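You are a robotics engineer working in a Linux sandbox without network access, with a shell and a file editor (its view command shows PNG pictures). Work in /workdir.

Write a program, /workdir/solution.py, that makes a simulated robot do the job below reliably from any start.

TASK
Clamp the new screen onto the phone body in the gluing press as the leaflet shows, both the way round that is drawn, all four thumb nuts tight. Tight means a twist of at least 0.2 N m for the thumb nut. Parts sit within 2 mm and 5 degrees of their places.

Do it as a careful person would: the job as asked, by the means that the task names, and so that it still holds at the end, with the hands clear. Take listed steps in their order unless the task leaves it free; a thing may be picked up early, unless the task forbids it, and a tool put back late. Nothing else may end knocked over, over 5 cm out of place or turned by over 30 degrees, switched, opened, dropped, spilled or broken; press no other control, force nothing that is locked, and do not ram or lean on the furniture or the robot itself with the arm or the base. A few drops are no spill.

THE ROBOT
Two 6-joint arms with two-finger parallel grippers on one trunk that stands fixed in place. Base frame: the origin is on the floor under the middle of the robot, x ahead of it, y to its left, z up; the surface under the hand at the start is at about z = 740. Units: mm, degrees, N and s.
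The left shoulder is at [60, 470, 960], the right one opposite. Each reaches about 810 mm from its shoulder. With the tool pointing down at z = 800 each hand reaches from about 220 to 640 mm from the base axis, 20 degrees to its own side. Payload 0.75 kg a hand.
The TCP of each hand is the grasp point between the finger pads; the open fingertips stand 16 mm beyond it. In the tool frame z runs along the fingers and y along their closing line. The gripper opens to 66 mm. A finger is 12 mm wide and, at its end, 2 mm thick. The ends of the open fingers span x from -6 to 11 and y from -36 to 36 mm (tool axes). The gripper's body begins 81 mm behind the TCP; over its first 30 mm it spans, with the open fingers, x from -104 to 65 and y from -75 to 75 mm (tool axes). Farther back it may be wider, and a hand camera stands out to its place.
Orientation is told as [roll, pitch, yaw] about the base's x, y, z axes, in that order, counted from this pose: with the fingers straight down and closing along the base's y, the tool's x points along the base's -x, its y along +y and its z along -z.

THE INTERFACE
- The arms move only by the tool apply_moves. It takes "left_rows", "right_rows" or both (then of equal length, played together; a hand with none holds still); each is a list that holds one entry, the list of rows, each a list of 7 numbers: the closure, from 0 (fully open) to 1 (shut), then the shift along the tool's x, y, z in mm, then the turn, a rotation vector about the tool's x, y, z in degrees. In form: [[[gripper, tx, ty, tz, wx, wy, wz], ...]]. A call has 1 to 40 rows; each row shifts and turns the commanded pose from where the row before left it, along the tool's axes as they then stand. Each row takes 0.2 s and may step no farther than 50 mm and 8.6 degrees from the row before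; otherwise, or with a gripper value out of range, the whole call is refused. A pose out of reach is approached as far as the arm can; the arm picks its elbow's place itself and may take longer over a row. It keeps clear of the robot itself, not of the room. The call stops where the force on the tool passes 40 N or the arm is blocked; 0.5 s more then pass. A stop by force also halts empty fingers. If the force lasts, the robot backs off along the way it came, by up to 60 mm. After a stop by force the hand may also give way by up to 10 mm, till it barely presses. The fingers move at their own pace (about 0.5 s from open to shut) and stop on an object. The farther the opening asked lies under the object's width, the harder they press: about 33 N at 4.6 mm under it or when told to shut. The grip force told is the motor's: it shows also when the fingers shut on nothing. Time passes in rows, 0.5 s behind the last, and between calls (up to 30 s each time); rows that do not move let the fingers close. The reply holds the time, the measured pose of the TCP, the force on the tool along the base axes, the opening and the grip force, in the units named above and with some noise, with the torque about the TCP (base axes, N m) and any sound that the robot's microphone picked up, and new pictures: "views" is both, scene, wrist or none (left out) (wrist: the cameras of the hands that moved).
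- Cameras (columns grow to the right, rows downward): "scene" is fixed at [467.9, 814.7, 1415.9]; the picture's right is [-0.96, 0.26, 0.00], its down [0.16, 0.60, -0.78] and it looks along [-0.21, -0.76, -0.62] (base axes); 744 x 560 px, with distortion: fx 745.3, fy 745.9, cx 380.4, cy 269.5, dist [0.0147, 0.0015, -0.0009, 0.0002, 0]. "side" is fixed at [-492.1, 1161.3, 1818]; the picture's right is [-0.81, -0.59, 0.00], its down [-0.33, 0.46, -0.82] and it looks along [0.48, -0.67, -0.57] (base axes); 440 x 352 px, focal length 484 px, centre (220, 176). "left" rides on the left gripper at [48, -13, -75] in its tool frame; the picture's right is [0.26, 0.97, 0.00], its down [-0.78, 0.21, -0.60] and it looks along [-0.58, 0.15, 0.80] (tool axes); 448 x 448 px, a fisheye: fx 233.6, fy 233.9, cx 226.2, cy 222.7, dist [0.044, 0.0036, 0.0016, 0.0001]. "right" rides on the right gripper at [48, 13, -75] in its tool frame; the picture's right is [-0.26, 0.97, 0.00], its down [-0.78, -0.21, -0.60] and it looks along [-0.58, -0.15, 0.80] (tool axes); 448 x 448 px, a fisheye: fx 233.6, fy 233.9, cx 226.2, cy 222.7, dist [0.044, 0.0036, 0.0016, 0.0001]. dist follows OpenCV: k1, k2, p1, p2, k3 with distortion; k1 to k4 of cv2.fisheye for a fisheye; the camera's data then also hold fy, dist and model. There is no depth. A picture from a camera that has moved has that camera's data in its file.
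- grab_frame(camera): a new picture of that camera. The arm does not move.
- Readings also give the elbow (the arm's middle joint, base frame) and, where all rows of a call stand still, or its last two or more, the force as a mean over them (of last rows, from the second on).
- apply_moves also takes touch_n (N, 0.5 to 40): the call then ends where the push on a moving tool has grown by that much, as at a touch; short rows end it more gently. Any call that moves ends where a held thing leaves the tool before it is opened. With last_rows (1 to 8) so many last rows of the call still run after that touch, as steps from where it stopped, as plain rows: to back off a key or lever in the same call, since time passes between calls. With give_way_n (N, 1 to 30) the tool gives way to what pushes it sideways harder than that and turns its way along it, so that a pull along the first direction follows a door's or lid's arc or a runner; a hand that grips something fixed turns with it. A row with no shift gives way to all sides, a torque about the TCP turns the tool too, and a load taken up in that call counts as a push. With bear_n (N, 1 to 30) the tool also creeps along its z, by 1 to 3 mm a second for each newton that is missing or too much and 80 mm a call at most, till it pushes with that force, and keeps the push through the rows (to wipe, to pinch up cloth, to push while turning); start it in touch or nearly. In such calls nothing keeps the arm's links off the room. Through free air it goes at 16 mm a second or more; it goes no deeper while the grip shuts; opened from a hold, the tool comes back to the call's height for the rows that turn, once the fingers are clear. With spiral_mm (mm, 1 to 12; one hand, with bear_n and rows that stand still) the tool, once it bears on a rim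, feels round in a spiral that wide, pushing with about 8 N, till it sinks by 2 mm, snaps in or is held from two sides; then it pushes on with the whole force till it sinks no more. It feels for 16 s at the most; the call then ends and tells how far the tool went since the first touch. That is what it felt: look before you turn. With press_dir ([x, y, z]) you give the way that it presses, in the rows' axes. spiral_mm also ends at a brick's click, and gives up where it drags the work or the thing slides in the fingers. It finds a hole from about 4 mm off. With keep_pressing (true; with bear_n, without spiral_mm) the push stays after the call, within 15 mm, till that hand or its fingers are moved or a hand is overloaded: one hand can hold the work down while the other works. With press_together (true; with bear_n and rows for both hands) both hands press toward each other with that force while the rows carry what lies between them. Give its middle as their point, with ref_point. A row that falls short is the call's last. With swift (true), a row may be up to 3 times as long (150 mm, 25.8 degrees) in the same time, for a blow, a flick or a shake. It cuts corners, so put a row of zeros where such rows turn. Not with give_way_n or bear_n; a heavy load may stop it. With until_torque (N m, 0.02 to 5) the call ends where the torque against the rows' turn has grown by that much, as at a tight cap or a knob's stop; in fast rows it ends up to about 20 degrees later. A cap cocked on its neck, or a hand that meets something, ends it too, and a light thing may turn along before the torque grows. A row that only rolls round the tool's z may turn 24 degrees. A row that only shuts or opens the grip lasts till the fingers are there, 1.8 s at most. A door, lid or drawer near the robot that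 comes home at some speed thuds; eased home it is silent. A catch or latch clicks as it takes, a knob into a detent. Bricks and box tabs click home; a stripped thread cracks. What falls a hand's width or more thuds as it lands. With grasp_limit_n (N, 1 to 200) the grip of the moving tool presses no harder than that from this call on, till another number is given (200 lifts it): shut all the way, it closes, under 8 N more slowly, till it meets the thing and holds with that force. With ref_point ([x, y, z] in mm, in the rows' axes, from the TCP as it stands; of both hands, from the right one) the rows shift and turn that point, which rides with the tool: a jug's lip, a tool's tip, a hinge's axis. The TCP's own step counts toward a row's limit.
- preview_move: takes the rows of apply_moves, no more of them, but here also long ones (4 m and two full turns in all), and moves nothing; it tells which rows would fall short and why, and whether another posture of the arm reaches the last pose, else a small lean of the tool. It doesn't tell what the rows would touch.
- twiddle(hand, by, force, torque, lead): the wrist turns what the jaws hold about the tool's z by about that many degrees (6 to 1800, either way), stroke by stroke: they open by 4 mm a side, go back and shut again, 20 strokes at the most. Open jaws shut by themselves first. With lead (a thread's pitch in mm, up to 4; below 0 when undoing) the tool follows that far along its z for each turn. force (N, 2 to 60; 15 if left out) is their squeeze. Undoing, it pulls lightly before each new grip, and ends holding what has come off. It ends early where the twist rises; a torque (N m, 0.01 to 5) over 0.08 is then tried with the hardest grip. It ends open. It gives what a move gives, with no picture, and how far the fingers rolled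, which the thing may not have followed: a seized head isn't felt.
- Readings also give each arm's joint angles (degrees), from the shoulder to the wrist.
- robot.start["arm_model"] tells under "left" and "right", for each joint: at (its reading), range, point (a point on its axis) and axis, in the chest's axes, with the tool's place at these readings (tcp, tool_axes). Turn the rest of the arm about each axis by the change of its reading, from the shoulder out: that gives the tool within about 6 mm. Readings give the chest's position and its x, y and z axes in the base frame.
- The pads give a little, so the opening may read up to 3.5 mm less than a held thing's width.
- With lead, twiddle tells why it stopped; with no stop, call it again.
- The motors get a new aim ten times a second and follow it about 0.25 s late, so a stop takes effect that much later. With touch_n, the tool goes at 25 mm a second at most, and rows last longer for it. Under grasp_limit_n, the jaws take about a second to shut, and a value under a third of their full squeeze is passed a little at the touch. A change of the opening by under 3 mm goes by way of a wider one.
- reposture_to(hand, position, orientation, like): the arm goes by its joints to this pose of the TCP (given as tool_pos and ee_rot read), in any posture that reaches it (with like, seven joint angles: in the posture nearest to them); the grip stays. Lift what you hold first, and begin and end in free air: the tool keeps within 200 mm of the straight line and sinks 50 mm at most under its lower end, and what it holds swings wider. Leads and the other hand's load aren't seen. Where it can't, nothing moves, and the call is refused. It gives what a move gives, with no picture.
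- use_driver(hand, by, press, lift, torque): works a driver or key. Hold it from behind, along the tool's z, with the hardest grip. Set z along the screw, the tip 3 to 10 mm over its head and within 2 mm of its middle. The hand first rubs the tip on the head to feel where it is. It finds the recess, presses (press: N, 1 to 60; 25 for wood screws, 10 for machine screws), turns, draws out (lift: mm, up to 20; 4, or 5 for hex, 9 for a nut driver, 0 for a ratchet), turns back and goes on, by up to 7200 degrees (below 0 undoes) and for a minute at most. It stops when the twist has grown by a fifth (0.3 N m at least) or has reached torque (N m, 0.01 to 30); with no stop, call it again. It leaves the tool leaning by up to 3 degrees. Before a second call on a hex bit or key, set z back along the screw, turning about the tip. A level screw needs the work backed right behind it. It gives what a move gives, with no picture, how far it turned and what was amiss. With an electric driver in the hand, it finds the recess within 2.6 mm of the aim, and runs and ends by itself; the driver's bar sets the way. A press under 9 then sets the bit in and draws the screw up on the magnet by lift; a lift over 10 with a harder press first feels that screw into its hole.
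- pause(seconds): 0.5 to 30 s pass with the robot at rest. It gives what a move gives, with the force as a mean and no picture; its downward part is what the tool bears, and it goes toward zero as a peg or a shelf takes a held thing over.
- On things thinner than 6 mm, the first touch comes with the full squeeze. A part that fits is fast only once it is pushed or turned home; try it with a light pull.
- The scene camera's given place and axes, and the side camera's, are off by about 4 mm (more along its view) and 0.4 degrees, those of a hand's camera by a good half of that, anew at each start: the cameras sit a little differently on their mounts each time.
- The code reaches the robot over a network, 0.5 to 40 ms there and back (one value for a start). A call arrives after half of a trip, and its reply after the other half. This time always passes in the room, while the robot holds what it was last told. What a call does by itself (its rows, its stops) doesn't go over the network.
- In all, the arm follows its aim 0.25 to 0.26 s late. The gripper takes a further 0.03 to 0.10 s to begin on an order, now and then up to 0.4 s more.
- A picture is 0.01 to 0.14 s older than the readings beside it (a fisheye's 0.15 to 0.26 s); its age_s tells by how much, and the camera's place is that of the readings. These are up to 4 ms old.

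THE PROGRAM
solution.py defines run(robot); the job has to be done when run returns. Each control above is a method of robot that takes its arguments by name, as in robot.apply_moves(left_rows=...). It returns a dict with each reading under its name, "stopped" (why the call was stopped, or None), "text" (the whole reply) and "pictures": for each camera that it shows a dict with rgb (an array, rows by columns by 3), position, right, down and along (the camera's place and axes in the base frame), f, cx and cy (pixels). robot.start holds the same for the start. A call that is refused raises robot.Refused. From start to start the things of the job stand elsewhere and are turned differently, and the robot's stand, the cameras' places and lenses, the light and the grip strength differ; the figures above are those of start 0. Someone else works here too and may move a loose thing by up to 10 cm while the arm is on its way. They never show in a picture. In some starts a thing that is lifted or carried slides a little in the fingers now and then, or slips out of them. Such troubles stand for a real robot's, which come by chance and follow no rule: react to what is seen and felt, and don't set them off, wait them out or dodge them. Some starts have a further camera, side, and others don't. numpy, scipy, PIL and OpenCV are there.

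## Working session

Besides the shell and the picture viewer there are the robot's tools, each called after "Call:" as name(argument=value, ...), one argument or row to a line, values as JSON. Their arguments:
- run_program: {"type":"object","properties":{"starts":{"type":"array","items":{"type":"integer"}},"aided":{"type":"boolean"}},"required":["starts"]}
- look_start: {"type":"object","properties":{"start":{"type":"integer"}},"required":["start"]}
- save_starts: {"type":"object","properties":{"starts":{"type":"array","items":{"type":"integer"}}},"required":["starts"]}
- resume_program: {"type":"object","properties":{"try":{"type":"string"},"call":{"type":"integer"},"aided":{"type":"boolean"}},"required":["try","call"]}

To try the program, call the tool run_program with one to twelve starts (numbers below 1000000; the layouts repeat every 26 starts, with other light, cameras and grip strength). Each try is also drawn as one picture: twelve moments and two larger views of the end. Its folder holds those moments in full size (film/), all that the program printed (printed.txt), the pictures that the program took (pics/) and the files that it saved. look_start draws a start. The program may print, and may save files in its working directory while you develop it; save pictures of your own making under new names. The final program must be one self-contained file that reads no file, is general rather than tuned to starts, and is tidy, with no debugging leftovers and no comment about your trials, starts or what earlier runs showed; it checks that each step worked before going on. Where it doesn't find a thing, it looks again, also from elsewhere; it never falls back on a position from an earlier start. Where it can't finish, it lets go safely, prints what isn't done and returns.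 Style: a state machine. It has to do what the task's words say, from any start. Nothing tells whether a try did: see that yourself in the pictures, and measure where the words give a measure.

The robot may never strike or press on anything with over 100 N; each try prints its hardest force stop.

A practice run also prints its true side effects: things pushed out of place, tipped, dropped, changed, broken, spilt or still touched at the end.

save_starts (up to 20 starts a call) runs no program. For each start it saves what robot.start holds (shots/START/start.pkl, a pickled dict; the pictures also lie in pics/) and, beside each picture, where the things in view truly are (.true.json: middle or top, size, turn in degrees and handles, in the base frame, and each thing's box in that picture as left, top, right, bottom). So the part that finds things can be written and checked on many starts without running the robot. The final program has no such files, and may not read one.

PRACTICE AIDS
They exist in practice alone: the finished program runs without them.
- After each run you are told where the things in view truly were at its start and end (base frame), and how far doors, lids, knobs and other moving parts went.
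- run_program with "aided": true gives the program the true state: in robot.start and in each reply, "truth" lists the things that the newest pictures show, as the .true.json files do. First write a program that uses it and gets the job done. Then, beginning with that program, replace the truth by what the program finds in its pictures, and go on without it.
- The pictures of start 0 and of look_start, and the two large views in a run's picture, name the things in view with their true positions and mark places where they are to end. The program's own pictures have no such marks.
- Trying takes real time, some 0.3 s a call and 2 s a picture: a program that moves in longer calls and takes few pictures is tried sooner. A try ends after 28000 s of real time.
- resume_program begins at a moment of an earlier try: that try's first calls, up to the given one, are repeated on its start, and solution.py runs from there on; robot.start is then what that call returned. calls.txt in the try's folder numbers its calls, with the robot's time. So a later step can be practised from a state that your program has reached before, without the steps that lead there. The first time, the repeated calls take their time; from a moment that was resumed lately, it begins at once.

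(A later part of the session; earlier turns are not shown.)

```bash
cd /workdir && cat src/i_job.py | head -520
```

```text
# ---------------------------------------------------------------- the job

@dataclass
class Plan:
    """One carry: a thing, the arm and grasp for it, and a place in the press or a spot to take it anew from."""
    cost: float
    thing: Thing
    side: str
    grasp: np.ndarray
    width: float
    place: Thing = None
    spot: np.ndarray = None


class Job:
    """A state machine: each state is a method that returns the next."""
    PARK = {"left": hand_at(280, 380, 960), "right": hand_at(280, -380, 960)}
    RELAY_COST = 6.0
    PATIENCE = 12                   # setbacks in a row before giving up
    SNUG, TIGHT, AIMED = 0.1, 0.27, 0.35    # twists of a nut (N m): run down, tight with a margin, and aimed for

    def __init__(self, robot):
        self.world = World()
        self.bench = Bench(self.world)
        self.arms = {side: Arm(robot, side, self.world) for side in HANDS}
        self.arm = self.plan = self.hold = self.lost = self.nut = None
        self.parked, self.mishaps, self.shelves = set(), {side: [] for side in HANDS}, []
        self.snug, self.tried, self.tight = [], [], []
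        self.press_known = self.hold_clear = False
        self.surveys = self.setbacks = 0

    def run(self):
        state = self.begin
        while state:
            snapshot(self, state)  # DEV
            try:
                state = state()
            except Trouble as trouble:
                note("TROUBLE", trouble, show=True)  # DEV
                self.setbacks += 1
                state = self.recover if self.setbacks < self.PATIENCE + 4 else None
        for step in STEPS:
            left = [place for place in step if place not in (self.tight if place.kind is NUT else self.bench.placed)]
            if left:
                print(f"Not done: {len(left)} x {left[0].kind.name}")

    # ------------------------------------------------------------ helpers

    def open_places(self):
        return next((left for step in STEPS for left in [[p for p in step if p not in self.bench.placed]] if left), [])

    def planner(self, *but):
        return Planner(self.world, self.bench.heights(but), self.mishaps)

    def travel(self, goal, look=False):
        """Go to a pose over everything that is in the way."""
        arm, points = self.arm, hand_points(max(self.arm.opening, WIDE * (1 - self.arm.closure)))
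        if self.hold is not None:
            points = np.vstack([points, carry(self.hold, wireframe(self.plan.thing.kind.pieces, 10))])
        self.parked.discard(arm.side)
        arm.move(*self.planner().route(arm.side, arm.tool, within_reach(arm.side, goal, REACH + 3), points), look=look)
        arm.get_in_step()

    def look_from(self, stand):
        """Go to a stand, drawn up and back as far as what is under it needs, and look for the press."""
        if self.hold is None:
            self.arm.closure = 0.0
        stands = np.array([within_reach(self.arm.side, shifted(stand, (-2 * k, 0, 5 * k)), REACH) for k in range(30)])
        room = clearance(self.planner().roomy, stands, hand_points(WIDE))
        self.travel(stands[np.minimum(room, 15).argmax()], look=True)
        view = self.see() if self.hold is None else self.see_hold()
        return view, self.see_press(view, strays=(0, 4, 12))

    def use(self, side):
        """Work with this arm from now on; the other keeps out of its way."""
        for other in HANDS:
            if other != side and other not in self.parked:
                self.arm = self.arms[other]
                self.arm.closure = 0.0
                self.travel(self.PARK[other])
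                self.parked.add(other)
        self.arm = self.arms.get(side, self.arm)

    def see(self):
        return self.bench.see(self.arm.view())

    def see_press(self, view, placing=None, strays=(0, 4)):
        """Take in where the press stands; placing is a place whose part was just put in."""
        bench, share = self.bench, 0.0
        if self.press_known:
            placed = list(bench.placed.values())
            if placing and placing.kind is PLATE:
                placed.append(placing)
            glass = next((t.pose for t in placed if t.kind is PLATE), None)
            if self.hold is not None and self.plan.thing.kind is PLATE:
                glass = inv(bench.press) @ self.arm.tool @ self.hold
            eye = inv(self.world.expect(view, "press")[0])[:3, 3]
            share = bench.follow(view, "press", assembly(placed, glass, eye), strays)
        for find in bench.find(view, PRESS)[:1] if share < 0.6 else ():
            if find.fit.share > 0.7 and find.fit.count > 110 and (not share or apart(find.thing.pose, bench.press) > 6):
                bench.adopt(view, "press", find)
                self.press_known = True
                return True
        return share > 0

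    def jolt(self, by=1.5):
        """The press stands loose, so any touch may shift it."""
        self.world.doubt("press", spread(by, by, 0, 0, 0, by / 2))

    def gripping(self, width):
        return abs(self.arm.opening - width + 1) < 4.5

    def clamped(self, lying):
        """A thing's pose in the tool's frame once the fingers have centred it from where it lay."""
        off = motion_of(lying @ self.plan.grasp)
        return motion(off * (1, 0, 1, 0.5, 1, 0)) @ inv(self.plan.grasp)

    def overhang(self):
        """How far the fingertips stand below the held thing's underside."""
        tips = np.vstack(fingers(self.arm.opening))
        return -carry(inv(self.hold), tips)[:, 2].min()

    def rolled(self):
        """Whether a held washer sits so askew between the fingers that a push would tip it out."""
        return self.plan.thing.kind is WASHER and abs(self.hold[1, 2]) > np.sin(6.5 * DEG)

    def see_hold(self):
        """Take in how the thing sits in the fingers, where it may have slid; gives the view without it."""
        view = self.see()
        kind, back = self.plan.thing.kind, inv(self.world.mount[self.arm.side])
        if not self.gripping(self.plan.width):
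            raise Trouble(f"the {kind.name} is not in the fingers")
        view.either_way = kind is WASHER
        model, roll = (washer_in_shade, 12) if kind is WASHER else (kind, 1)
        X0, A = back @ self.hold, adjoint(inv(self.hold) @ pose(p=TIP))
        swung = lambda a, b: X0 @ motion(A @ (0, 0, 0, a * DEG, b * DEG, 0))
        fit = view.fit(model, X0, A @ spread(2, 0.5, 1.5, roll / 2, 3, 0.7) @ A.T,
                       view.search(model, [X0], lattice(4.5, 1.5, (-3, 0, 3))), (4, 3, 2, 2))
        if fit.share < 0.7:
            pitches = np.arange(-30, 31, 6) if kind.small else np.arange(-18, 19, 2)
            starts = [swung(a, b) for a in (range(-24, 25, 12) if kind is WASHER else (0,)) for b in pitches]
            slid = view.fit(model, X0, A @ spread(5, 0.5, 3, roll / 2, 10, 0.7) @ A.T,
                            view.search(model, starts, lattice(7.5, 1.5, (-3, 0, 3))), (4, 3, 2, 2))
            fit = slid if slid.share > fit.share + 0.1 else fit
        trace(view, "hold", kind, fit, motion_of(inv(X0) @ fit.X))  # DEV
        self.hold_clear = fit.share > 0.6
        if fit.share > 0.45:
            self.hold = inv(back) @ fit.X
        view.either_way = False
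        return view.without(back @ self.hold, kind.patch if kind is PLATE else kind.pieces)

    # ------------------------------------------------------------ finding and choosing

    def begin(self):
        for side, arm in self.arms.items():
            self.bench.calibrated[side] = self.world.calibrate(arm.view())
            arm.get_in_step()
        return self.survey

    def survey(self):
        """Look over the table with both hands' cameras, from other places each time."""
        bench = self.bench
        self.surveys += 1
        if self.surveys > 3:
            return self.finish
        dx, dy = ((0, 0), (30, 50), (-30, -50))[self.surveys - 1]
        bench.loose = []
        for side, stands in (("left", ((-70, 0, 12), (-200, 0, 0), (-130, 190, 5), (-50, 190, 15))),
                             ("right", ((-70, -70, 15), (-140, -220, 5), (-30, -270, 20)))):
            self.use(side)
            for x, y, lean in stands:
                x0, y0 = bench.press[:2, 3] if self.press_known else (480, 60)
                view, _ = self.look_from(hand_at(max(x0 + x + dx, 240), y0 + y + dy, 915, lean))
                bench.chart(view, bench.press[:2, 3] if self.press_known else (x0, y0))
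                bench.gather(view, PARTS)
                if bench.placed:
                    bench.gather(view, [self.open_places()[0].kind], RAISED[1:])
        wanted = [place.kind for step in STEPS for place in step if place not in bench.placed]
        ranked = sorted(bench.loose, key=lambda thing: 0.6 * bench.overlaps(thing) - thing.merit)
        bench.loose = [thing for kind in PARTS for thing in [t for t in ranked if t.kind is kind][:wanted.count(kind)]]
        note("loose", [(t.kind.name[-5:], t.pose[:3, 3].round().tolist(), round(float(t.merit), 1)) for t in bench.loose])  # DEV
        return self.choose if self.press_known else self.survey

    def spots(self, kind):
        """Where a thing may be set down to be taken anew: on the plate or where it lay, or on a free stand."""
        if not kind.small:
            return [T @ A for shelf, T in self.shelves if shelf is PAD and kind is not PLATE for A in PAD.alike()]
        beds = [t.pose @ pose(p=(0, 0, 8)) for t in self.bench.loose if t.kind is PLATE]
        beds += [T for shelf, T in self.shelves if shelf is PLATE]
        turns = np.arange(12 if kind.period else 1) * 30 * DEG
        spots = [T @ pose(rz(a), (x, 0, 0)) for T in beds[:1] for x in (-72, 72) for a in turns]
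        return [T for T in spots if all(apart(T, t.pose) > 45 for t in self.bench.loose if t.kind.small)]

    def best_plan(self, first=None):
        """Share out the step's things among its places; gives the carry of first, or else the cheapest."""
        places, planner = self.open_places(), self.planner()
        kind = places[0].kind
        poses, widths = grasps(kind)
        steep = np.abs(poses[:, 2, 2]) < np.cos(STEEP)
        things = [thing for thing in self.bench.loose if thing.kind is kind]
        takes = [self.planner(thing).takes(kind, thing.pose) for thing in things]
        askew = np.repeat([grip[4] == ASKEW for grip in kind.grips], len(LEANS))
        puts = [np.where(askew, np.inf, 2 * planner.puts(kind, self.bench.press @ place.pose)) for place in places]
        spots = [(T, planner.puts(kind, T) + self.RELAY_COST, planner.takes(kind, T)) for T in self.spots(kind)]

        def carry_of(i, j):
            ways = [(takes[i] + puts[j], places[j], None)]
            ways += [(takes[i] + np.where(steep, 2 * self.RELAY_COST, down) + (up + puts[j]).min(), None, T)
                     for T, down, up in spots]
            costs, place, spot = min(ways, key=lambda way: way[0].min())
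            arm, k = np.unravel_index(costs.argmin(), costs.shape)
            return Plan(min(costs.min(), NEVER), things[i], HANDS[arm], poses[k], widths[k], place, spot)

        table = [[carry_of(i, j) for j in range(len(places))] for i in range(len(things))]
        costs = [[plan.cost - 2 * NEVER * (plan.thing is first) for plan in row] for row in table]
        plan = min((table[i][j] for i, j in zip(*linear_sum_assignment(costs))), key=lambda p: (p.thing is not first, p.cost))
        note("plan", kind.name, plan.thing.pose[:3, 3], plan.side, "cost %.1f lean %.0f width %.0f" % (plan.cost, lean_of(plan.grasp) / DEG, plan.width), "place" if plan.place else "spot", (plan.place.pose if plan.place else plan.spot)[:2, 3])  # DEV
        return plan

    def choose(self):
        """Pick what comes next: a nut to run down, a part to fetch, or a nut to tighten, crosswise and twice round."""
        if self.setbacks >= self.PATIENCE:
            return self.finish
        places, nuts = self.open_places(), [STEPS[-1][k] for k in (0, 2, 1, 3)]
        self.nut = next((nut for nut in nuts if nut in self.bench.placed and nut not in self.snug), None)
        if self.nut:
            return self.screw
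        if not places:
            self.nut = min((nut for nut in nuts if self.tight.count(nut) < 2), key=self.tried.count, default=None)
            return self.tighten if self.nut else self.finish
        if not any(thing.kind is places[0].kind for thing in self.bench.loose):
            return self.survey
        self.plan = self.best_plan()
        return self.approach if self.plan.cost < NEVER else self.survey

    # ------------------------------------------------------------ carrying a part

    def approach(self):
        """Look at the thing from just above, and plan anew with what is seen."""
        plan, bench = self.plan, self.bench
        thing = plan.thing
        self.use(plan.side)
        self.arm.closure = 1 - gape(plan.width + 6) / WIDE
        self.travel(shifted(thing.pose @ plan.grasp, 50 * UP), look=True)
        view = self.see()
        find = bench.locate(view, thing)
        if not find:
            self.mishaps[plan.side].append(thing.pose @ plan.grasp)
            bench.loose.remove(thing)
            self.lost = thing
            return self.seek
        bench.adopt(view, "thing", find)
        note("   found off by", self.world.pose["thing"][:3, 3] - thing.pose[:3, 3], "lean %.0f" % (lean_of(self.world.pose["thing"]) / DEG))  # DEV
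        if not thing.kind.period:
            self.world.respin("thing", yaw_of(thing.pose) - yaw_of(self.world.pose["thing"]))
        thing.pose = self.world.pose["thing"]
        self.plan = self.best_plan(thing)
        if self.plan.cost >= NEVER:
            raise Trouble(f"the {thing.kind.name} is out of reach")
        if self.plan.side == plan.side:
            return self.grasp
        self.mishaps[plan.side].append(thing.pose @ plan.grasp)
        return self.approach

    def grasp(self):
        """Come down round the thing, close on it and lift it."""
        plan, arm, world = self.plan, self.arm, self.world
        thing, kind = plan.thing, plan.thing.kind
        goal = lambda: world.pose["thing"] @ plan.grasp
        arm.closure = 1 - gape(plan.width) / WIDE
        above = shifted(goal(), (kind.band[1] - kind.band[0] + 12) * UP)
        if np.linalg.norm(turn_vector(above[:3, :3].T @ arm.tool[:3, :3])) > 20 * DEG:
            self.travel(above, look=True)
        else:
            arm.move(above, look=True)
        if not self.bench.follow(self.see(), "thing", kind):
            raise Trouble(f"the {kind.name} is not where it was")
        thing.pose = world.pose["thing"]
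        stacked = not kind.small and thing.pose[2, 3] > TABLE + 25
        on_post = kind.rest < thing.pose[2, 3] < kind.rest + 12
        deeper = (0.7 if on_post else 2) if kind is WASHER else -1.5 * stacked
        self.come_round(shifted(goal(), -deeper * UP), 0.8 if stacked else 2)
        lying, height = inv(arm.tool) @ thing.pose, arm.tool[2, 3]
        arm.jaws(0, kind.squeeze)
        note("   gripped", arm.opening, motion_of(plan.grasp @ lying) / [1, 1, 1, DEG, DEG, DEG])  # DEV
        if not self.gripping(plan.width):
            raise Trouble(f"the fingers missed the {kind.name}")
        self.hold = self.clamped(lying)
        self.bench.loose.remove(thing)
        arm.rise(28, look=True)
        if arm.tool[2, 3] < height + 8:
            self.hold = None
            raise Trouble(f"the {kind.name} does not come up")
        self.see_hold()
        if not kind.small and not thing.fallen:
            self.shelves.append((kind, thing.pose))
        note("   overhang", self.overhang())  # DEV
        if plan.place and kind is WASHER and self.setbacks < 4 and (not self.hold_clear or self.overhang() > 5.5):
            self.setbacks += 1
            return self.lay_down
        return self.insert if plan.place else self.lay_down

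    def come_round(self, goal, too_deep=2):
        """Bring the open fingers down to a grasp, anew if they end too deep or beside it."""
        for _ in range(4):
            self.arm.move(shifted(goal, 8 * UP), speed=60)
            self.arm.aim(goal, TIP, across=1.4, lean=2.0, yaw=2.0)
            self.arm.lower(goal, TIP, push=5)
            miss = self.arm.miss(goal, TIP)
            if miss[2] < too_deep and np.hypot(*miss[:2]) < 2.6:
                break

    def lay_down(self):
        """Set the thing on a spot, or else back where it lay, to be taken anew."""
        plan, arm, kind, planner = self.plan, self.arm, self.plan.thing.kind, self.planner()
        spots = [plan.spot] if plan.spot is not None else self.spots(kind) * kind.small or [plan.thing.pose]
        goal, cost = min((planner.best_hold(arm.side, kind, T, self.hold, plan.width) for T in spots), key=lambda way: way[1])
        if cost >= NEVER:
            goal = plan.thing.pose @ plan.grasp
            if plan.spot is not None:
                goal = shifted(goal, plan.spot[:3, 3] - plan.thing.pose[:3, 3])
        foot = self.hold[:3, 3]
        self.travel(shifted(goal, 22 * UP))
        arm.move(shifted(goal, 7 * UP), speed=60)
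        arm.aim(goal, foot, across=2.5, lean=2.5, yaw=4)
        arm.lower(shifted(goal, -8 * UP), foot, push=5)
        note("   laid at", arm.miss(goal, foot))  # DEV
        T = arm.tool @ self.hold
        thing = Thing(kind, pose(rz(yaw_of(T) * (kind.period > 0)), T[:3, 3]))
        self.let_go(plan.width)
        self.bench.loose.append(thing)
        if self.setbacks >= self.PATIENCE:
            return self.finish
        self.plan = self.best_plan(thing)
        return self.approach if self.plan.cost < NEVER else self.choose

    def let_go(self, width, look=False):
        arm = self.arm
        arm.relax()
        self.hold = None
        arm.jaws(gape(width))
        arm.rise(35, look=look)

    def insert(self):
        """Bring the thing over its place, aim it by eye, and lower it."""
        plan, arm, bench = self.plan, self.arm, self.bench
        kind, planner, place = plan.thing.kind, self.planner(), bench.press @ plan.place.pose
        tool, cost = planner.best_hold(arm.side, kind, shifted(place, 3 * UP), self.hold, plan.width)
        if kind is NUT:
            tool = next(iter(planner.stroke(arm.side, shifted(place, 3 * UP), self.hold)), tool)
        if cost >= NEVER:
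            self.setbacks += 1
            return self.lay_down
        seat = shifted(inv(bench.press) @ tool @ self.hold, -3 * UP)
        goal = lambda z: shifted(bench.press @ seat @ inv(self.hold), (z - seat[2, 3]) * UP)
        self.travel(goal(kind.gate + 25), look=True)
        if not self.see_press(self.see_hold()):
            return self.seek_press
        above = max(kind.gate, seat[2, 3] + 2) + 9
        for attempt in range(4):
            arm.move(within_reach(arm.side, goal(above), REACH + 3), speed=60, look=True)
            self.see_press(self.see_hold())
            if self.rolled() and self.setbacks < 6:
                self.setbacks += 1
                return self.lay_down
            stray = arm.aim(goal(kind.gate), self.hold[:3, 3], 1.0, *((2.0, 2.0) if kind.small else (1.2, 0.6)), least=1.5)
            if stray < 1.5 + attempt / 2 and (self.catch_thread(goal(kind.gate), 1.5 + attempt) if kind is NUT
                                              else self.sink(goal, seat[2, 3])):
                note("   seated", arm.miss(goal(seat[2, 3]), self.hold[:3, 3]))  # DEV
                self.let_go(plan.width, look=True)
                return self.check
            note("   not in", arm.miss(goal(kind.gate), self.hold[:3, 3]))  # DEV
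            arm.move(within_reach(arm.side, goal(above + 10), REACH + 3), speed=60)
        self.setbacks += 1
        return self.insert if self.setbacks % 2 and self.setbacks < self.PATIENCE else self.lay_down

    def sink(self, goal, seat):
        """Work the held thing down to its seat, or till the fingertips touch; goal gives the tool's pose for a height."""
        arm, kind, foot = self.arm, self.plan.thing.kind, self.hold[:3, 3]
        lowest = seat + max(0, self.overhang())
        coax = lambda T, slack: arm.lower(T, foot, slack) or (arm.feel(T, foot, slack) and arm.lower(T, foot, slack))
        if kind.gate - lowest < 5 and not kind.small:
            arm.lower(goal(lowest - 2), foot, push=3)
            self.see_press(self.see_hold())
            miss = arm.miss(goal(lowest), self.hold[:3, 3])
            self.jolt()
            return np.hypot(*miss[:2]) < 1.2 + self.setbacks / 8 and abs(miss[5]) < 1.2
        home = coax(goal(max(kind.gate - 4, lowest)), 1.0)
        if home:
            if kind.gate - lowest > 10:
                arm.move(goal(lowest + 3), speed=30, free=False)
            arm.lower(goal(lowest - 2), foot, push=5)
            home = self.washer_on() if kind is WASHER else arm.miss(goal(lowest), foot)[2] > -1.8 or coax(goal(lowest), 1.8)
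        self.jolt()
        return home

    def washer_on(self):
        """Whether the held washer is round its stud; one that has caught on the tip swings or slides in the fingers."""
        self.see_press(self.see_hold())
        T = inv(self.bench.press @ self.plan.place.pose) @ self.arm.tool @ self.hold
        note("   washer at", T[:3, 3], lean_of(T) / DEG, self.hold_clear)  # DEV
        return T[2, 3] < 8.5 and lean_of(T) < 15 * DEG

    def catch_thread(self, start, wobble):
        """Set the held nut on its stud, turn it on while circling it ever wider, and try it with a light pull."""
        arm = self.arm
        self.jolt()
        if arm.lower(shifted(start, -5 * UP), self.hold[:3, 3]):
            return False
        stroke = self.planner().stroke(arm.side, start @ self.hold, self.hold)
        radii = wobble * np.sin(np.linspace(0, np.pi, len(stroke)))
        arm.trace([swung(shifted(T, -5 * UP), r * np.array([np.cos(0.8 * k), np.sin(0.8 * k), 0]))
                   for k, (T, r) in enumerate(zip(stroke, radii))], free=False)
        note("   first stroke", len(stroke), arm.miss(start, self.hold[:3, 3])[:3], arm.twist)  # DEV
        height = min(arm.tool[2, 3], start[2, 3])
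        arm.rise(12, free=False)
        note("   pulled up", arm.tool[2, 3] - height, arm.opening)  # DEV
        if 2 < arm.tool[2, 3] - height < 7:
            arm.rise(13, free=False)
            note("   pulled again", arm.tool[2, 3] - height, arm.opening)  # DEV
        self.jolt(3)
        return arm.tool[2, 3] - height < 7 and self.gripping(self.plan.width)

    def seating(self, place, heights):
        """How far a part lies from its place (shift and turn), or None if the present picture does not show it there."""
        kind, view = place.kind, self.see()
        self.see_press(view, place)
        press = self.world.expect(view, "press")[0]
        X0 = press @ place.pose
        view = view.without(press, POSTS if kind not in (WASHER, NUT) else STUD_ENDS * (kind is WASHER), 1)
        view.either_way = kind is WASHER
        model, play = washer_in_shade if kind is WASHER else kind, 2 if kind.period else 0.8
        fit = view.fit(model, X0, spread(play, play, 4, 1.5, 1.5, 3 if kind.period else 0.01),
                       view.search(model, [X0], lattice(1.5 * play, play * 0.75, heights)), (4, 3, 2, 2))
        trace(view, "check", kind, fit, motion_of(inv(X0) @ fit.X))  # DEV
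        if fit.share < 0.5 or fit.count < 18:
            return None
        off, level = motion_of(inv(X0) @ fit.X), [0, 1, 5]
        if abs(off[2]) < 2.5 and not kind.small:
            off[level] = np.linalg.solve(fit.info[np.ix_(level, level)] + np.eye(3), (fit.info @ off)[level])
        return off

    def accept(self, place, off):
        """Count a part as placed if it lies no farther than this from its place; tells whether it does."""
        unguided = place.kind is PAD and place.pose[2, 3] > BASE_TOP
        if (off is None or np.hypot(*off[:2]) > (1.6 if unguided else 2.5) or np.linalg.norm(off[3:]) > 4 * DEG
                or off[2] > {NUT: 11, WASHER: 6, BLOCK: 3.5}.get(place.kind, 2.5)):
            return False
        self.bench.placed[place] = Thing(place.kind, place.pose @ motion(off * (1, 1, 0, 0, 0, 1) * unguided))
        self.setbacks = self.surveys = 0
        return True

    def check(self):
        """See that the thing sits in its place, from elsewhere too if need be."""
        place, arm, bench = self.plan.place, self.arm, self.bench
        for look, aside in enumerate(((0, 0), (-20, 15), (10, -30))):
            if place.kind is WASHER and look == 1:
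                self.tamp(place)
            elif look:
                self.look_from(shifted(arm.tool @ pose(p=(*aside, 0)), 10 * UP))
            off = self.seating(place, (4, 7, 10) if place.kind is NUT else (0, 3, 6, 9))
            if self.accept(place, off):
                return self.choose
        if off is None:
            self.lost = Thing(place.kind, bench.press @ place.pose)
            return self.seek
        self.setbacks += 1
        bench.loose.append(Thing(place.kind, bench.press @ place.pose @ motion(off), fallen=True))
        return self.choose

    def tamp(self, place):
        """Press down a washer that may hang on its stud's tip, with a fingertip on either side of the stud."""
        arm = self.arm
        top = carry(self.bench.press @ place.pose, (0, 0, 3.8))
        goal = shifted(arm.tool, top - carry(arm.tool, TIP))
        arm.jaws(13)
        arm.move(shifted(goal, 24 * UP), speed=60)
        arm.aim(shifted(goal, 8 * UP), TIP, across=1.2)
        arm.lower(goal, TIP, push=8)
        self.jolt()
        self.let_go(self.plan.width, look=True)

    # ------------------------------------------------------------ the nuts

    def straddle(self):
        """Bring the open fingers round the nut; gives its stroke in the press's frame, and its height over its seat."""
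        bench = self.bench
        side, hold, stroke = self.planner(self.nut).best_stroke(bench.press @ self.nut.pose, self.arm.side)
        note("   stroke of", len(stroke), side, "lean %.0f" % (lean_of(hold) / DEG), self.nut.pose[:2, 3])  # DEV
        if len(stroke) < 3:
            raise Trouble("the thumb nut is out of reach")
        stroke = inv(bench.press) @ stroke
        self.use(side)
        self.arm.closure = 1 - gape(NUT_WIDTH) / WIDE
        self.travel(shifted(bench.press @ stroke[0], 32 * UP), look=True)
        height = self.nut_height((0, 3, 6, 9), 0 if self.nut in self.snug else 4)
        self.come_round(shifted(bench.press @ stroke[0], height * UP))
        return stroke, height

    def nut_height(self, heights, otherwise):
        off = self.seating(self.nut, heights)
        return max(otherwise if off is None else off[2], 0)

    def grip_nut(self, squeeze, height):
        """Close on the nut; gives its pose in the tool's frame, where the fingers have centred it."""
        self.jolt()
        self.arm.jaws(0, squeeze)
        if not self.gripping(NUT_WIDTH):
            raise Trouble("the fingers missed the thumb nut")
        hold = inv(self.arm.tool) @ shifted(self.bench.press @ self.nut.pose, height * UP)
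        note("   grip", self.arm.opening, carry(hold, (0, 0, 9)))  # DEV
        return shifted(hold, -carry(hold, (0, 0, 9)) * (0, 1, 0))

    def screw(self):
        """Run the nut down its stud with a light grip, stroke by stroke, till it is snug."""
        stroke, height = self.straddle()
        arm, arc = self.arm, (len(stroke) - 1) * NOTCH
        notches = np.arange(len(stroke))[::-3 if lean_of(stroke[0]) < 5 * DEG else -2][::-1]
```

```bash
cd /workdir && sed -n 520,700p src/i_job.py; cat src/h_plan.py
```

```text
        notches = np.arange(len(stroke))[::-3 if lean_of(stroke[0]) < 5 * DEG else -2][::-1]
        at = lambda k: shifted(self.bench.press @ stroke[k], height * UP)
        for _ in range(int(11 * 2 * np.pi / arc) + 1):
            hold = self.grip_nut(12, height)
            turns = [arm.tool @ hold @ pose(rz(-a), -PITCH * a / (2 * np.pi) * UP) @ inv(hold) for a in notches * NOTCH]
            if arm.trace(turns, free=False, swift=True, until_torque=self.SNUG) or arm.twist > self.SNUG:
                break
            note("   turned", arm.twist, arm.lag() / DEG, arm.miss(turns[-1], TIP)[:3])  # DEV
            height = max(height - PITCH * arc / (2 * np.pi), 0)
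            arm.relax()
            arm.jaws(gape(NUT_WIDTH))
            arm.trace([at(k) for k in (*notches[::-1], 0)], free=False, swift=True, look=True)
            height = self.nut_height((height - 1.5, height + 1.5), height)
            miss = arm.miss(at(0), TIP)
            note("   back", height, miss)  # DEV
            if miss[2] > 4:
                self.come_round(at(0))
            elif np.hypot(*miss[:2]) > 2.5 or miss[2] < -2.5:
                arm.aim(at(0), TIP, across=1.8, lean=2.5, yaw=4)
                arm.lower(at(0), TIP, slack=1.5, push=5)
        else:
            raise Trouble("the thumb nut does not come to its seat")
        note("   snug", arm.twist, joints(arm.side, arm.read)[5] / DEG)  # DEV
        self.let_go(NUT_WIDTH, look=True)
        if self.nut_height((0, 3, 6), height) < 3.5:
            self.snug.append(self.nut)
        else:
            self.setbacks += 1
        arm.get_in_step()
        return self.choose

    def tighten(self):
        """Turn the nut on in small steps with the hardest grip, till the wrist feels that it is tight."""
        self.tried.append(self.nut)
        stroke, _ = self.straddle()
        arm, turned, firm = self.arm, 0.0, 0
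        hold = self.grip_nut(NUT.squeeze, 0)
        while firm < 5 and turned < min((len(stroke) - 1) * NOTCH, 120 * DEG):
            step = np.clip((self.AIMED + 0.03 - arm.twist) / 0.12, 1, 4) * DEG
            arm.send([arm.command @ hold @ pose(rz(-step)) @ inv(hold)])
            note("   tighten %.1f" % (turned / DEG), arm.twist, arm.lag() / DEG, joints(arm.side, arm.read)[5] / DEG, arm.opening)  # DEV
            turned, firm = turned + step, firm + (arm.twist > self.TIGHT) + 2 * (arm.twist > self.AIMED)
        twist = arm.twist
        self.let_go(NUT_WIDTH)
        if firm >= 5:
            self.tight.append(self.nut)
            self.setbacks = 0
        else:
            self.setbacks += 0.5
            if twist < self.SNUG:
                self.snug.remove(self.nut)
        return self.choose

    # ------------------------------------------------------------ when something went wrong

    def seek(self):
        """Look for a thing that fell, was moved or lies askew, round where it last was."""
        bench, lost = self.bench, self.lost
        self.setbacks += 1
        close = [(10, 15, 810), (10, -15, 810)] * (lost.kind is WASHER)
        for dx, dy, z in close + [(-90, 0, 885), (-50, 60, 885), (-110, -70, 885)]:
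            view, _ = self.look_from(hand_at(max(lost.pose[0, 3] + dx, 230), lost.pose[1, 3] + dy, z))
            if bench.gather(view, [lost.kind], RAISED, lost.pose if (dx, dy, z) in close else None):
                break
        for thing, place in itertools.product(list(bench.loose), self.open_places()):
            if thing.kind is place.kind and apart(thing.pose, bench.press @ place.pose) < 12:
                note("   in place?", place.pose[:2, 3])  # DEV
                if self.accept(place, self.seating(place, (4, 7, 10) if place.kind is NUT else (0, 3, 6, 9))):
                    bench.loose.remove(thing)
        return self.choose

    def seek_press(self):
        """With a part in hand, look for the press from higher up; it may have been moved."""
        self.setbacks += 1
        x, y = self.bench.press[:2, 3]
        for dx, dy in ((-110, 0), (-110, 70), (-110, -70)):
            if self.look_from(hand_at(x + dx, y + dy, 915, 5))[1]:
                return self.insert if self.setbacks < self.PATIENCE else self.lay_down
        return self.lay_down

    def recover(self):
        """Come clear, and go on with what the hand still holds, or look for what it has lost."""
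        arm = self.arm
        self.mishaps[arm.side].append(arm.tool)
        self.jolt()
        if self.hold is not None:
            kind = self.plan.thing.kind
            self.lost = Thing(kind, arm.tool @ self.hold)
            arm.jaws(0, kind.squeeze)
            if self.gripping(self.plan.width) and self.setbacks < self.PATIENCE + 2:
                arm.rise(30)
                arm.get_in_step()
                return self.insert if self.plan.place and self.setbacks < self.PATIENCE else self.lay_down
        lost, self.hold = self.hold is not None, None
        arm.jaws(max(arm.opening + 13, WIDE * (1 - arm.closure)))
        arm.rise(40)
        arm.get_in_step()
        return self.seek if lost else self.choose

    def finish(self):
        """Take both hands clear."""
        self.use(None)


def run(robot):
    Job(robot).run()


# ---------------------------------------------------------------- choosing grasps and ways

NEVER = 1000.0
NOTCH = 7.5 * DEG
LEANS = np.array([0] + [sign * lean for lean in (7, 14, 21, 27, 33, 39, 45, 57, 69) for sign in (1, -1)]) * DEG
STEEP = 50 * DEG    # a grasp that leans more suits only a nut, to draw it out from where it lies


def slab(xs, ys, zs, gap=9):
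    axes = [np.linspace(lo, hi, int((hi - lo) / gap) + 2) for lo, hi in (xs, ys)]
    return np.array(list(itertools.product(*axes, zs)))


def wireframe(pieces, gap):
    """Points along all the edges of convex pieces."""
    return np.vstack([Shape([piece], gap, 0).edges.point for piece in pieces] + list(pieces))


FINGER = np.vstack([wireframe(FINGER_PIECES[:1], 5), wireframe(FINGER_PIECES[1:], 12)])
PALM = np.vstack([slab((-22, 22), (-75, 75), (-78,)), slab((-104, 0), (-28, 28), (-81,)), slab((0, 68), (-32, 32), (-72,)),
                  slab((-125, 70), (-30, 30), (-125,), 30), slab((-22, 22), (-75, 75), (-105,), 25),
                  ring(55, -160, 12), ring(55, -200, 12)])


def hand_points(opening):
    return np.vstack([(FINGER + (0, opening / 2, 0)) * (1, s, 1) for s in (1, -1)] + [PALM])


def gape(width):
    """How far the fingers open round a thing of this width."""
    return min(width + 13, WIDE)


def clearance(heights, poses, points):
    """For each pose, the least height of these points over the map."""
    p = points @ poses[:, :3, :3].transpose(0, 2, 1) + poses[:, None, :3, 3]
    spots = cells(p)
    return (p[..., 2] - heights[spots[..., 1], spots[..., 0]]).min(1)


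@functools.lru_cache(None)
def grasps(kind):
    """The tool's pose in the thing's frame for each grip and lean, and the widths."""
    low, high = kind.band
    poses = []
    for (x, y, yaw, *_), lean in itertools.product(kind.grips, LEANS):
        depth = ((high - low) / 2 - (1 if kind is WASHER else 5) * abs(np.sin(lean))) / np.cos(lean) if abs(lean) < STEEP else 5
        R = rz(yaw * DEG) @ ry(lean) @ DOWN
        poses.append(pose(R, (x, y, (low + high) / 2) - R @ (TIP - (1.5 * (kind is NUT), 0, depth))))
    return np.array(poses), np.repeat([grip[3] for grip in kind.grips], len(LEANS))


class Planner:
    """Judges tool poses against the arms' reach, a map of heights, and the poses where an arm came to grief."""

    def __init__(self, world, heights, mishaps):
        self.world, self.mishaps = world, mishaps
        self.tight, self.roomy = grown(heights, 1), grown(heights, 4)

    def cost(self, side, poses, widths, floor):
        """What speaks against each of these tool poses: lean, stretch, joints near their ends and lack of room."""
        cost = np.full(len(poses), np.inf)
        q = joints(side, poses) - self.world.error[side][:6]
        far = stretch(side, poses)
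        able = ((far < REACH) & (np.abs(q[:, 3:] - (0, 65 * DEG, 0)) < np.array([100, 53, 165]) * DEG).all(1)
                & (np.abs(poses[:, 2, 2]) > np.cos(STEEP)) & ((poses[:, 2, :3] @ PALM.T).min(1) + poses[:, 2, 3] > TABLE))
        for width in np.unique(widths[able]):
            k = np.flatnonzero(able & (widths == width))
            points = hand_points(gape(width))
            tight, roomy = (clearance(np.where(h > floor + 1, h, 0), poses[k], points) for h in (self.tight, self.roomy))
            cost[k] = np.where(tight < 1, np.inf, (lean_of(poses[k]) / (20 * DEG)) ** 2 + (q[k, 5] / (200 * DEG)) ** 2
                               + np.clip((far[k] - REACH + 12) / 12, 0, 1) ** 2 + 1.5 * np.clip(1 - roomy / 10, 0, 1))
        for T in self.mishaps[side]:
            cost += 2 * ((np.hypot(*(poses[:, :2, 3] - T[:2, 3]).T) < 25) & (np.abs(poses[:, :3, :3] - T[:3, :3]).max((1, 2)) < 0.35))
        return cost + np.clip((q[:, [1, 2, 4]] / DEG - (64.5, 128, 25)) / (1.5, 5, -2), 0, None).sum(1)

    def floor(self, kind, T):
        """The height of what a thing at T rests on."""
        low, (column, row) = carry(T, kind.corners)[:, 2].min(), cells(T[:3, 3])
        return self.tight[row, column] if low < self.tight[row, column] < low + 8 else low

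    def reaches(self, kind, T):
        """The cost of the tool's pose in each grasp of a thing at T, for each arm."""
        poses, widths = grasps(kind)
        return np.array([self.cost(side, T @ poses, widths, self.floor(kind, T)) for side in HANDS])

    def takes(self, kind, T):
        """The cost of each grasp for picking up a thing at T."""
        steep = np.where(np.abs(LEANS) < STEEP, 0, 3 if kind is NUT else np.inf)
        return self.reaches(kind, T) + np.add.outer([grip[4] for grip in kind.grips], steep).ravel()

    def puts(self, kind, T):
        """The cost of each grasp for setting a thing down at T, turned as suits best."""
        if kind.period:
            return np.min([self.reaches(kind, T @ A) for A in kind.alike()], axis=0)
        costs = self.reaches(kind, T).reshape(2, -1, len(LEANS))
        cramped = 8 / np.maximum(np.isfinite(costs).sum(1), 1) * (kind is NUT)
        return np.tile(costs.min(1) + cramped, len(kind.grips))

    def best_hold(self, side, kind, T, hold, width):
        """The tool pose that sets a held thing down at T, and its cost."""
        poses = np.array([T @ A @ inv(hold) for A in kind.alike()])
        cost = self.cost(side, poses, np.full(len(poses), width), self.floor(kind, T))
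        return poses[cost.argmin()], cost.min()

    def stroke(self, side, T, hold):
        """The longest run of tool poses that turns a nut at T clockwise, each a notch on from the last."""
        poses = np.array([T @ pose(rz(-a)) @ inv(hold) for a in np.arange(0, 2 * np.pi - 0.01, NOTCH)])
        able = np.isfinite(self.cost(side, poses, np.full(len(poses), NUT_WIDTH), TABLE + 47))
        able, poses = (np.roll(v, -joints(side, poses)[:, 5].argmin(), 0) for v in (able, poses))
        runs = [list(run) for ok, run in itertools.groupby(range(len(poses)), able.__getitem__) if ok]
        return poses[max(runs, key=len, default=[])]

    def best_stroke(self, T, at_work):
        """The arm and hold that turn a nut at T farthest for their lean, and that stroke; the arm at work is preferred."""
        holds = [inv(grasp) for grasp in grasps(NUT)[0][:(np.abs(LEANS) < STEEP).sum()]]
        return max(((side, hold, self.stroke(side, T, hold)) for side in HANDS for hold in holds),
                   key=lambda way: (len(way[2]) - 1) * (1.2 if way[0] == at_work else 1) / (1 + (lean_of(way[1]) / (25 * DEG)) ** 2))

    def route(self, side, start, goal, points):
        """Poses that lead up, across and down to the goal with these points of the tool in the clear."""
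        for z in np.arange(min(start[2, 3], goal[2, 3]), 1000, 6):
            a, b = (within_reach(side, shifted(T, max(0, z - T[2, 3]) * UP), REACH + 3) for T in (start, goal))
            if clearance(self.roomy, np.array([a, *way(side, a, b, 24)]), points).min() > 12:
                break
        return [T for T, end in ((a, start), (b, goal)) if T[2, 3] > end[2, 3] + 1] + [goal]
```

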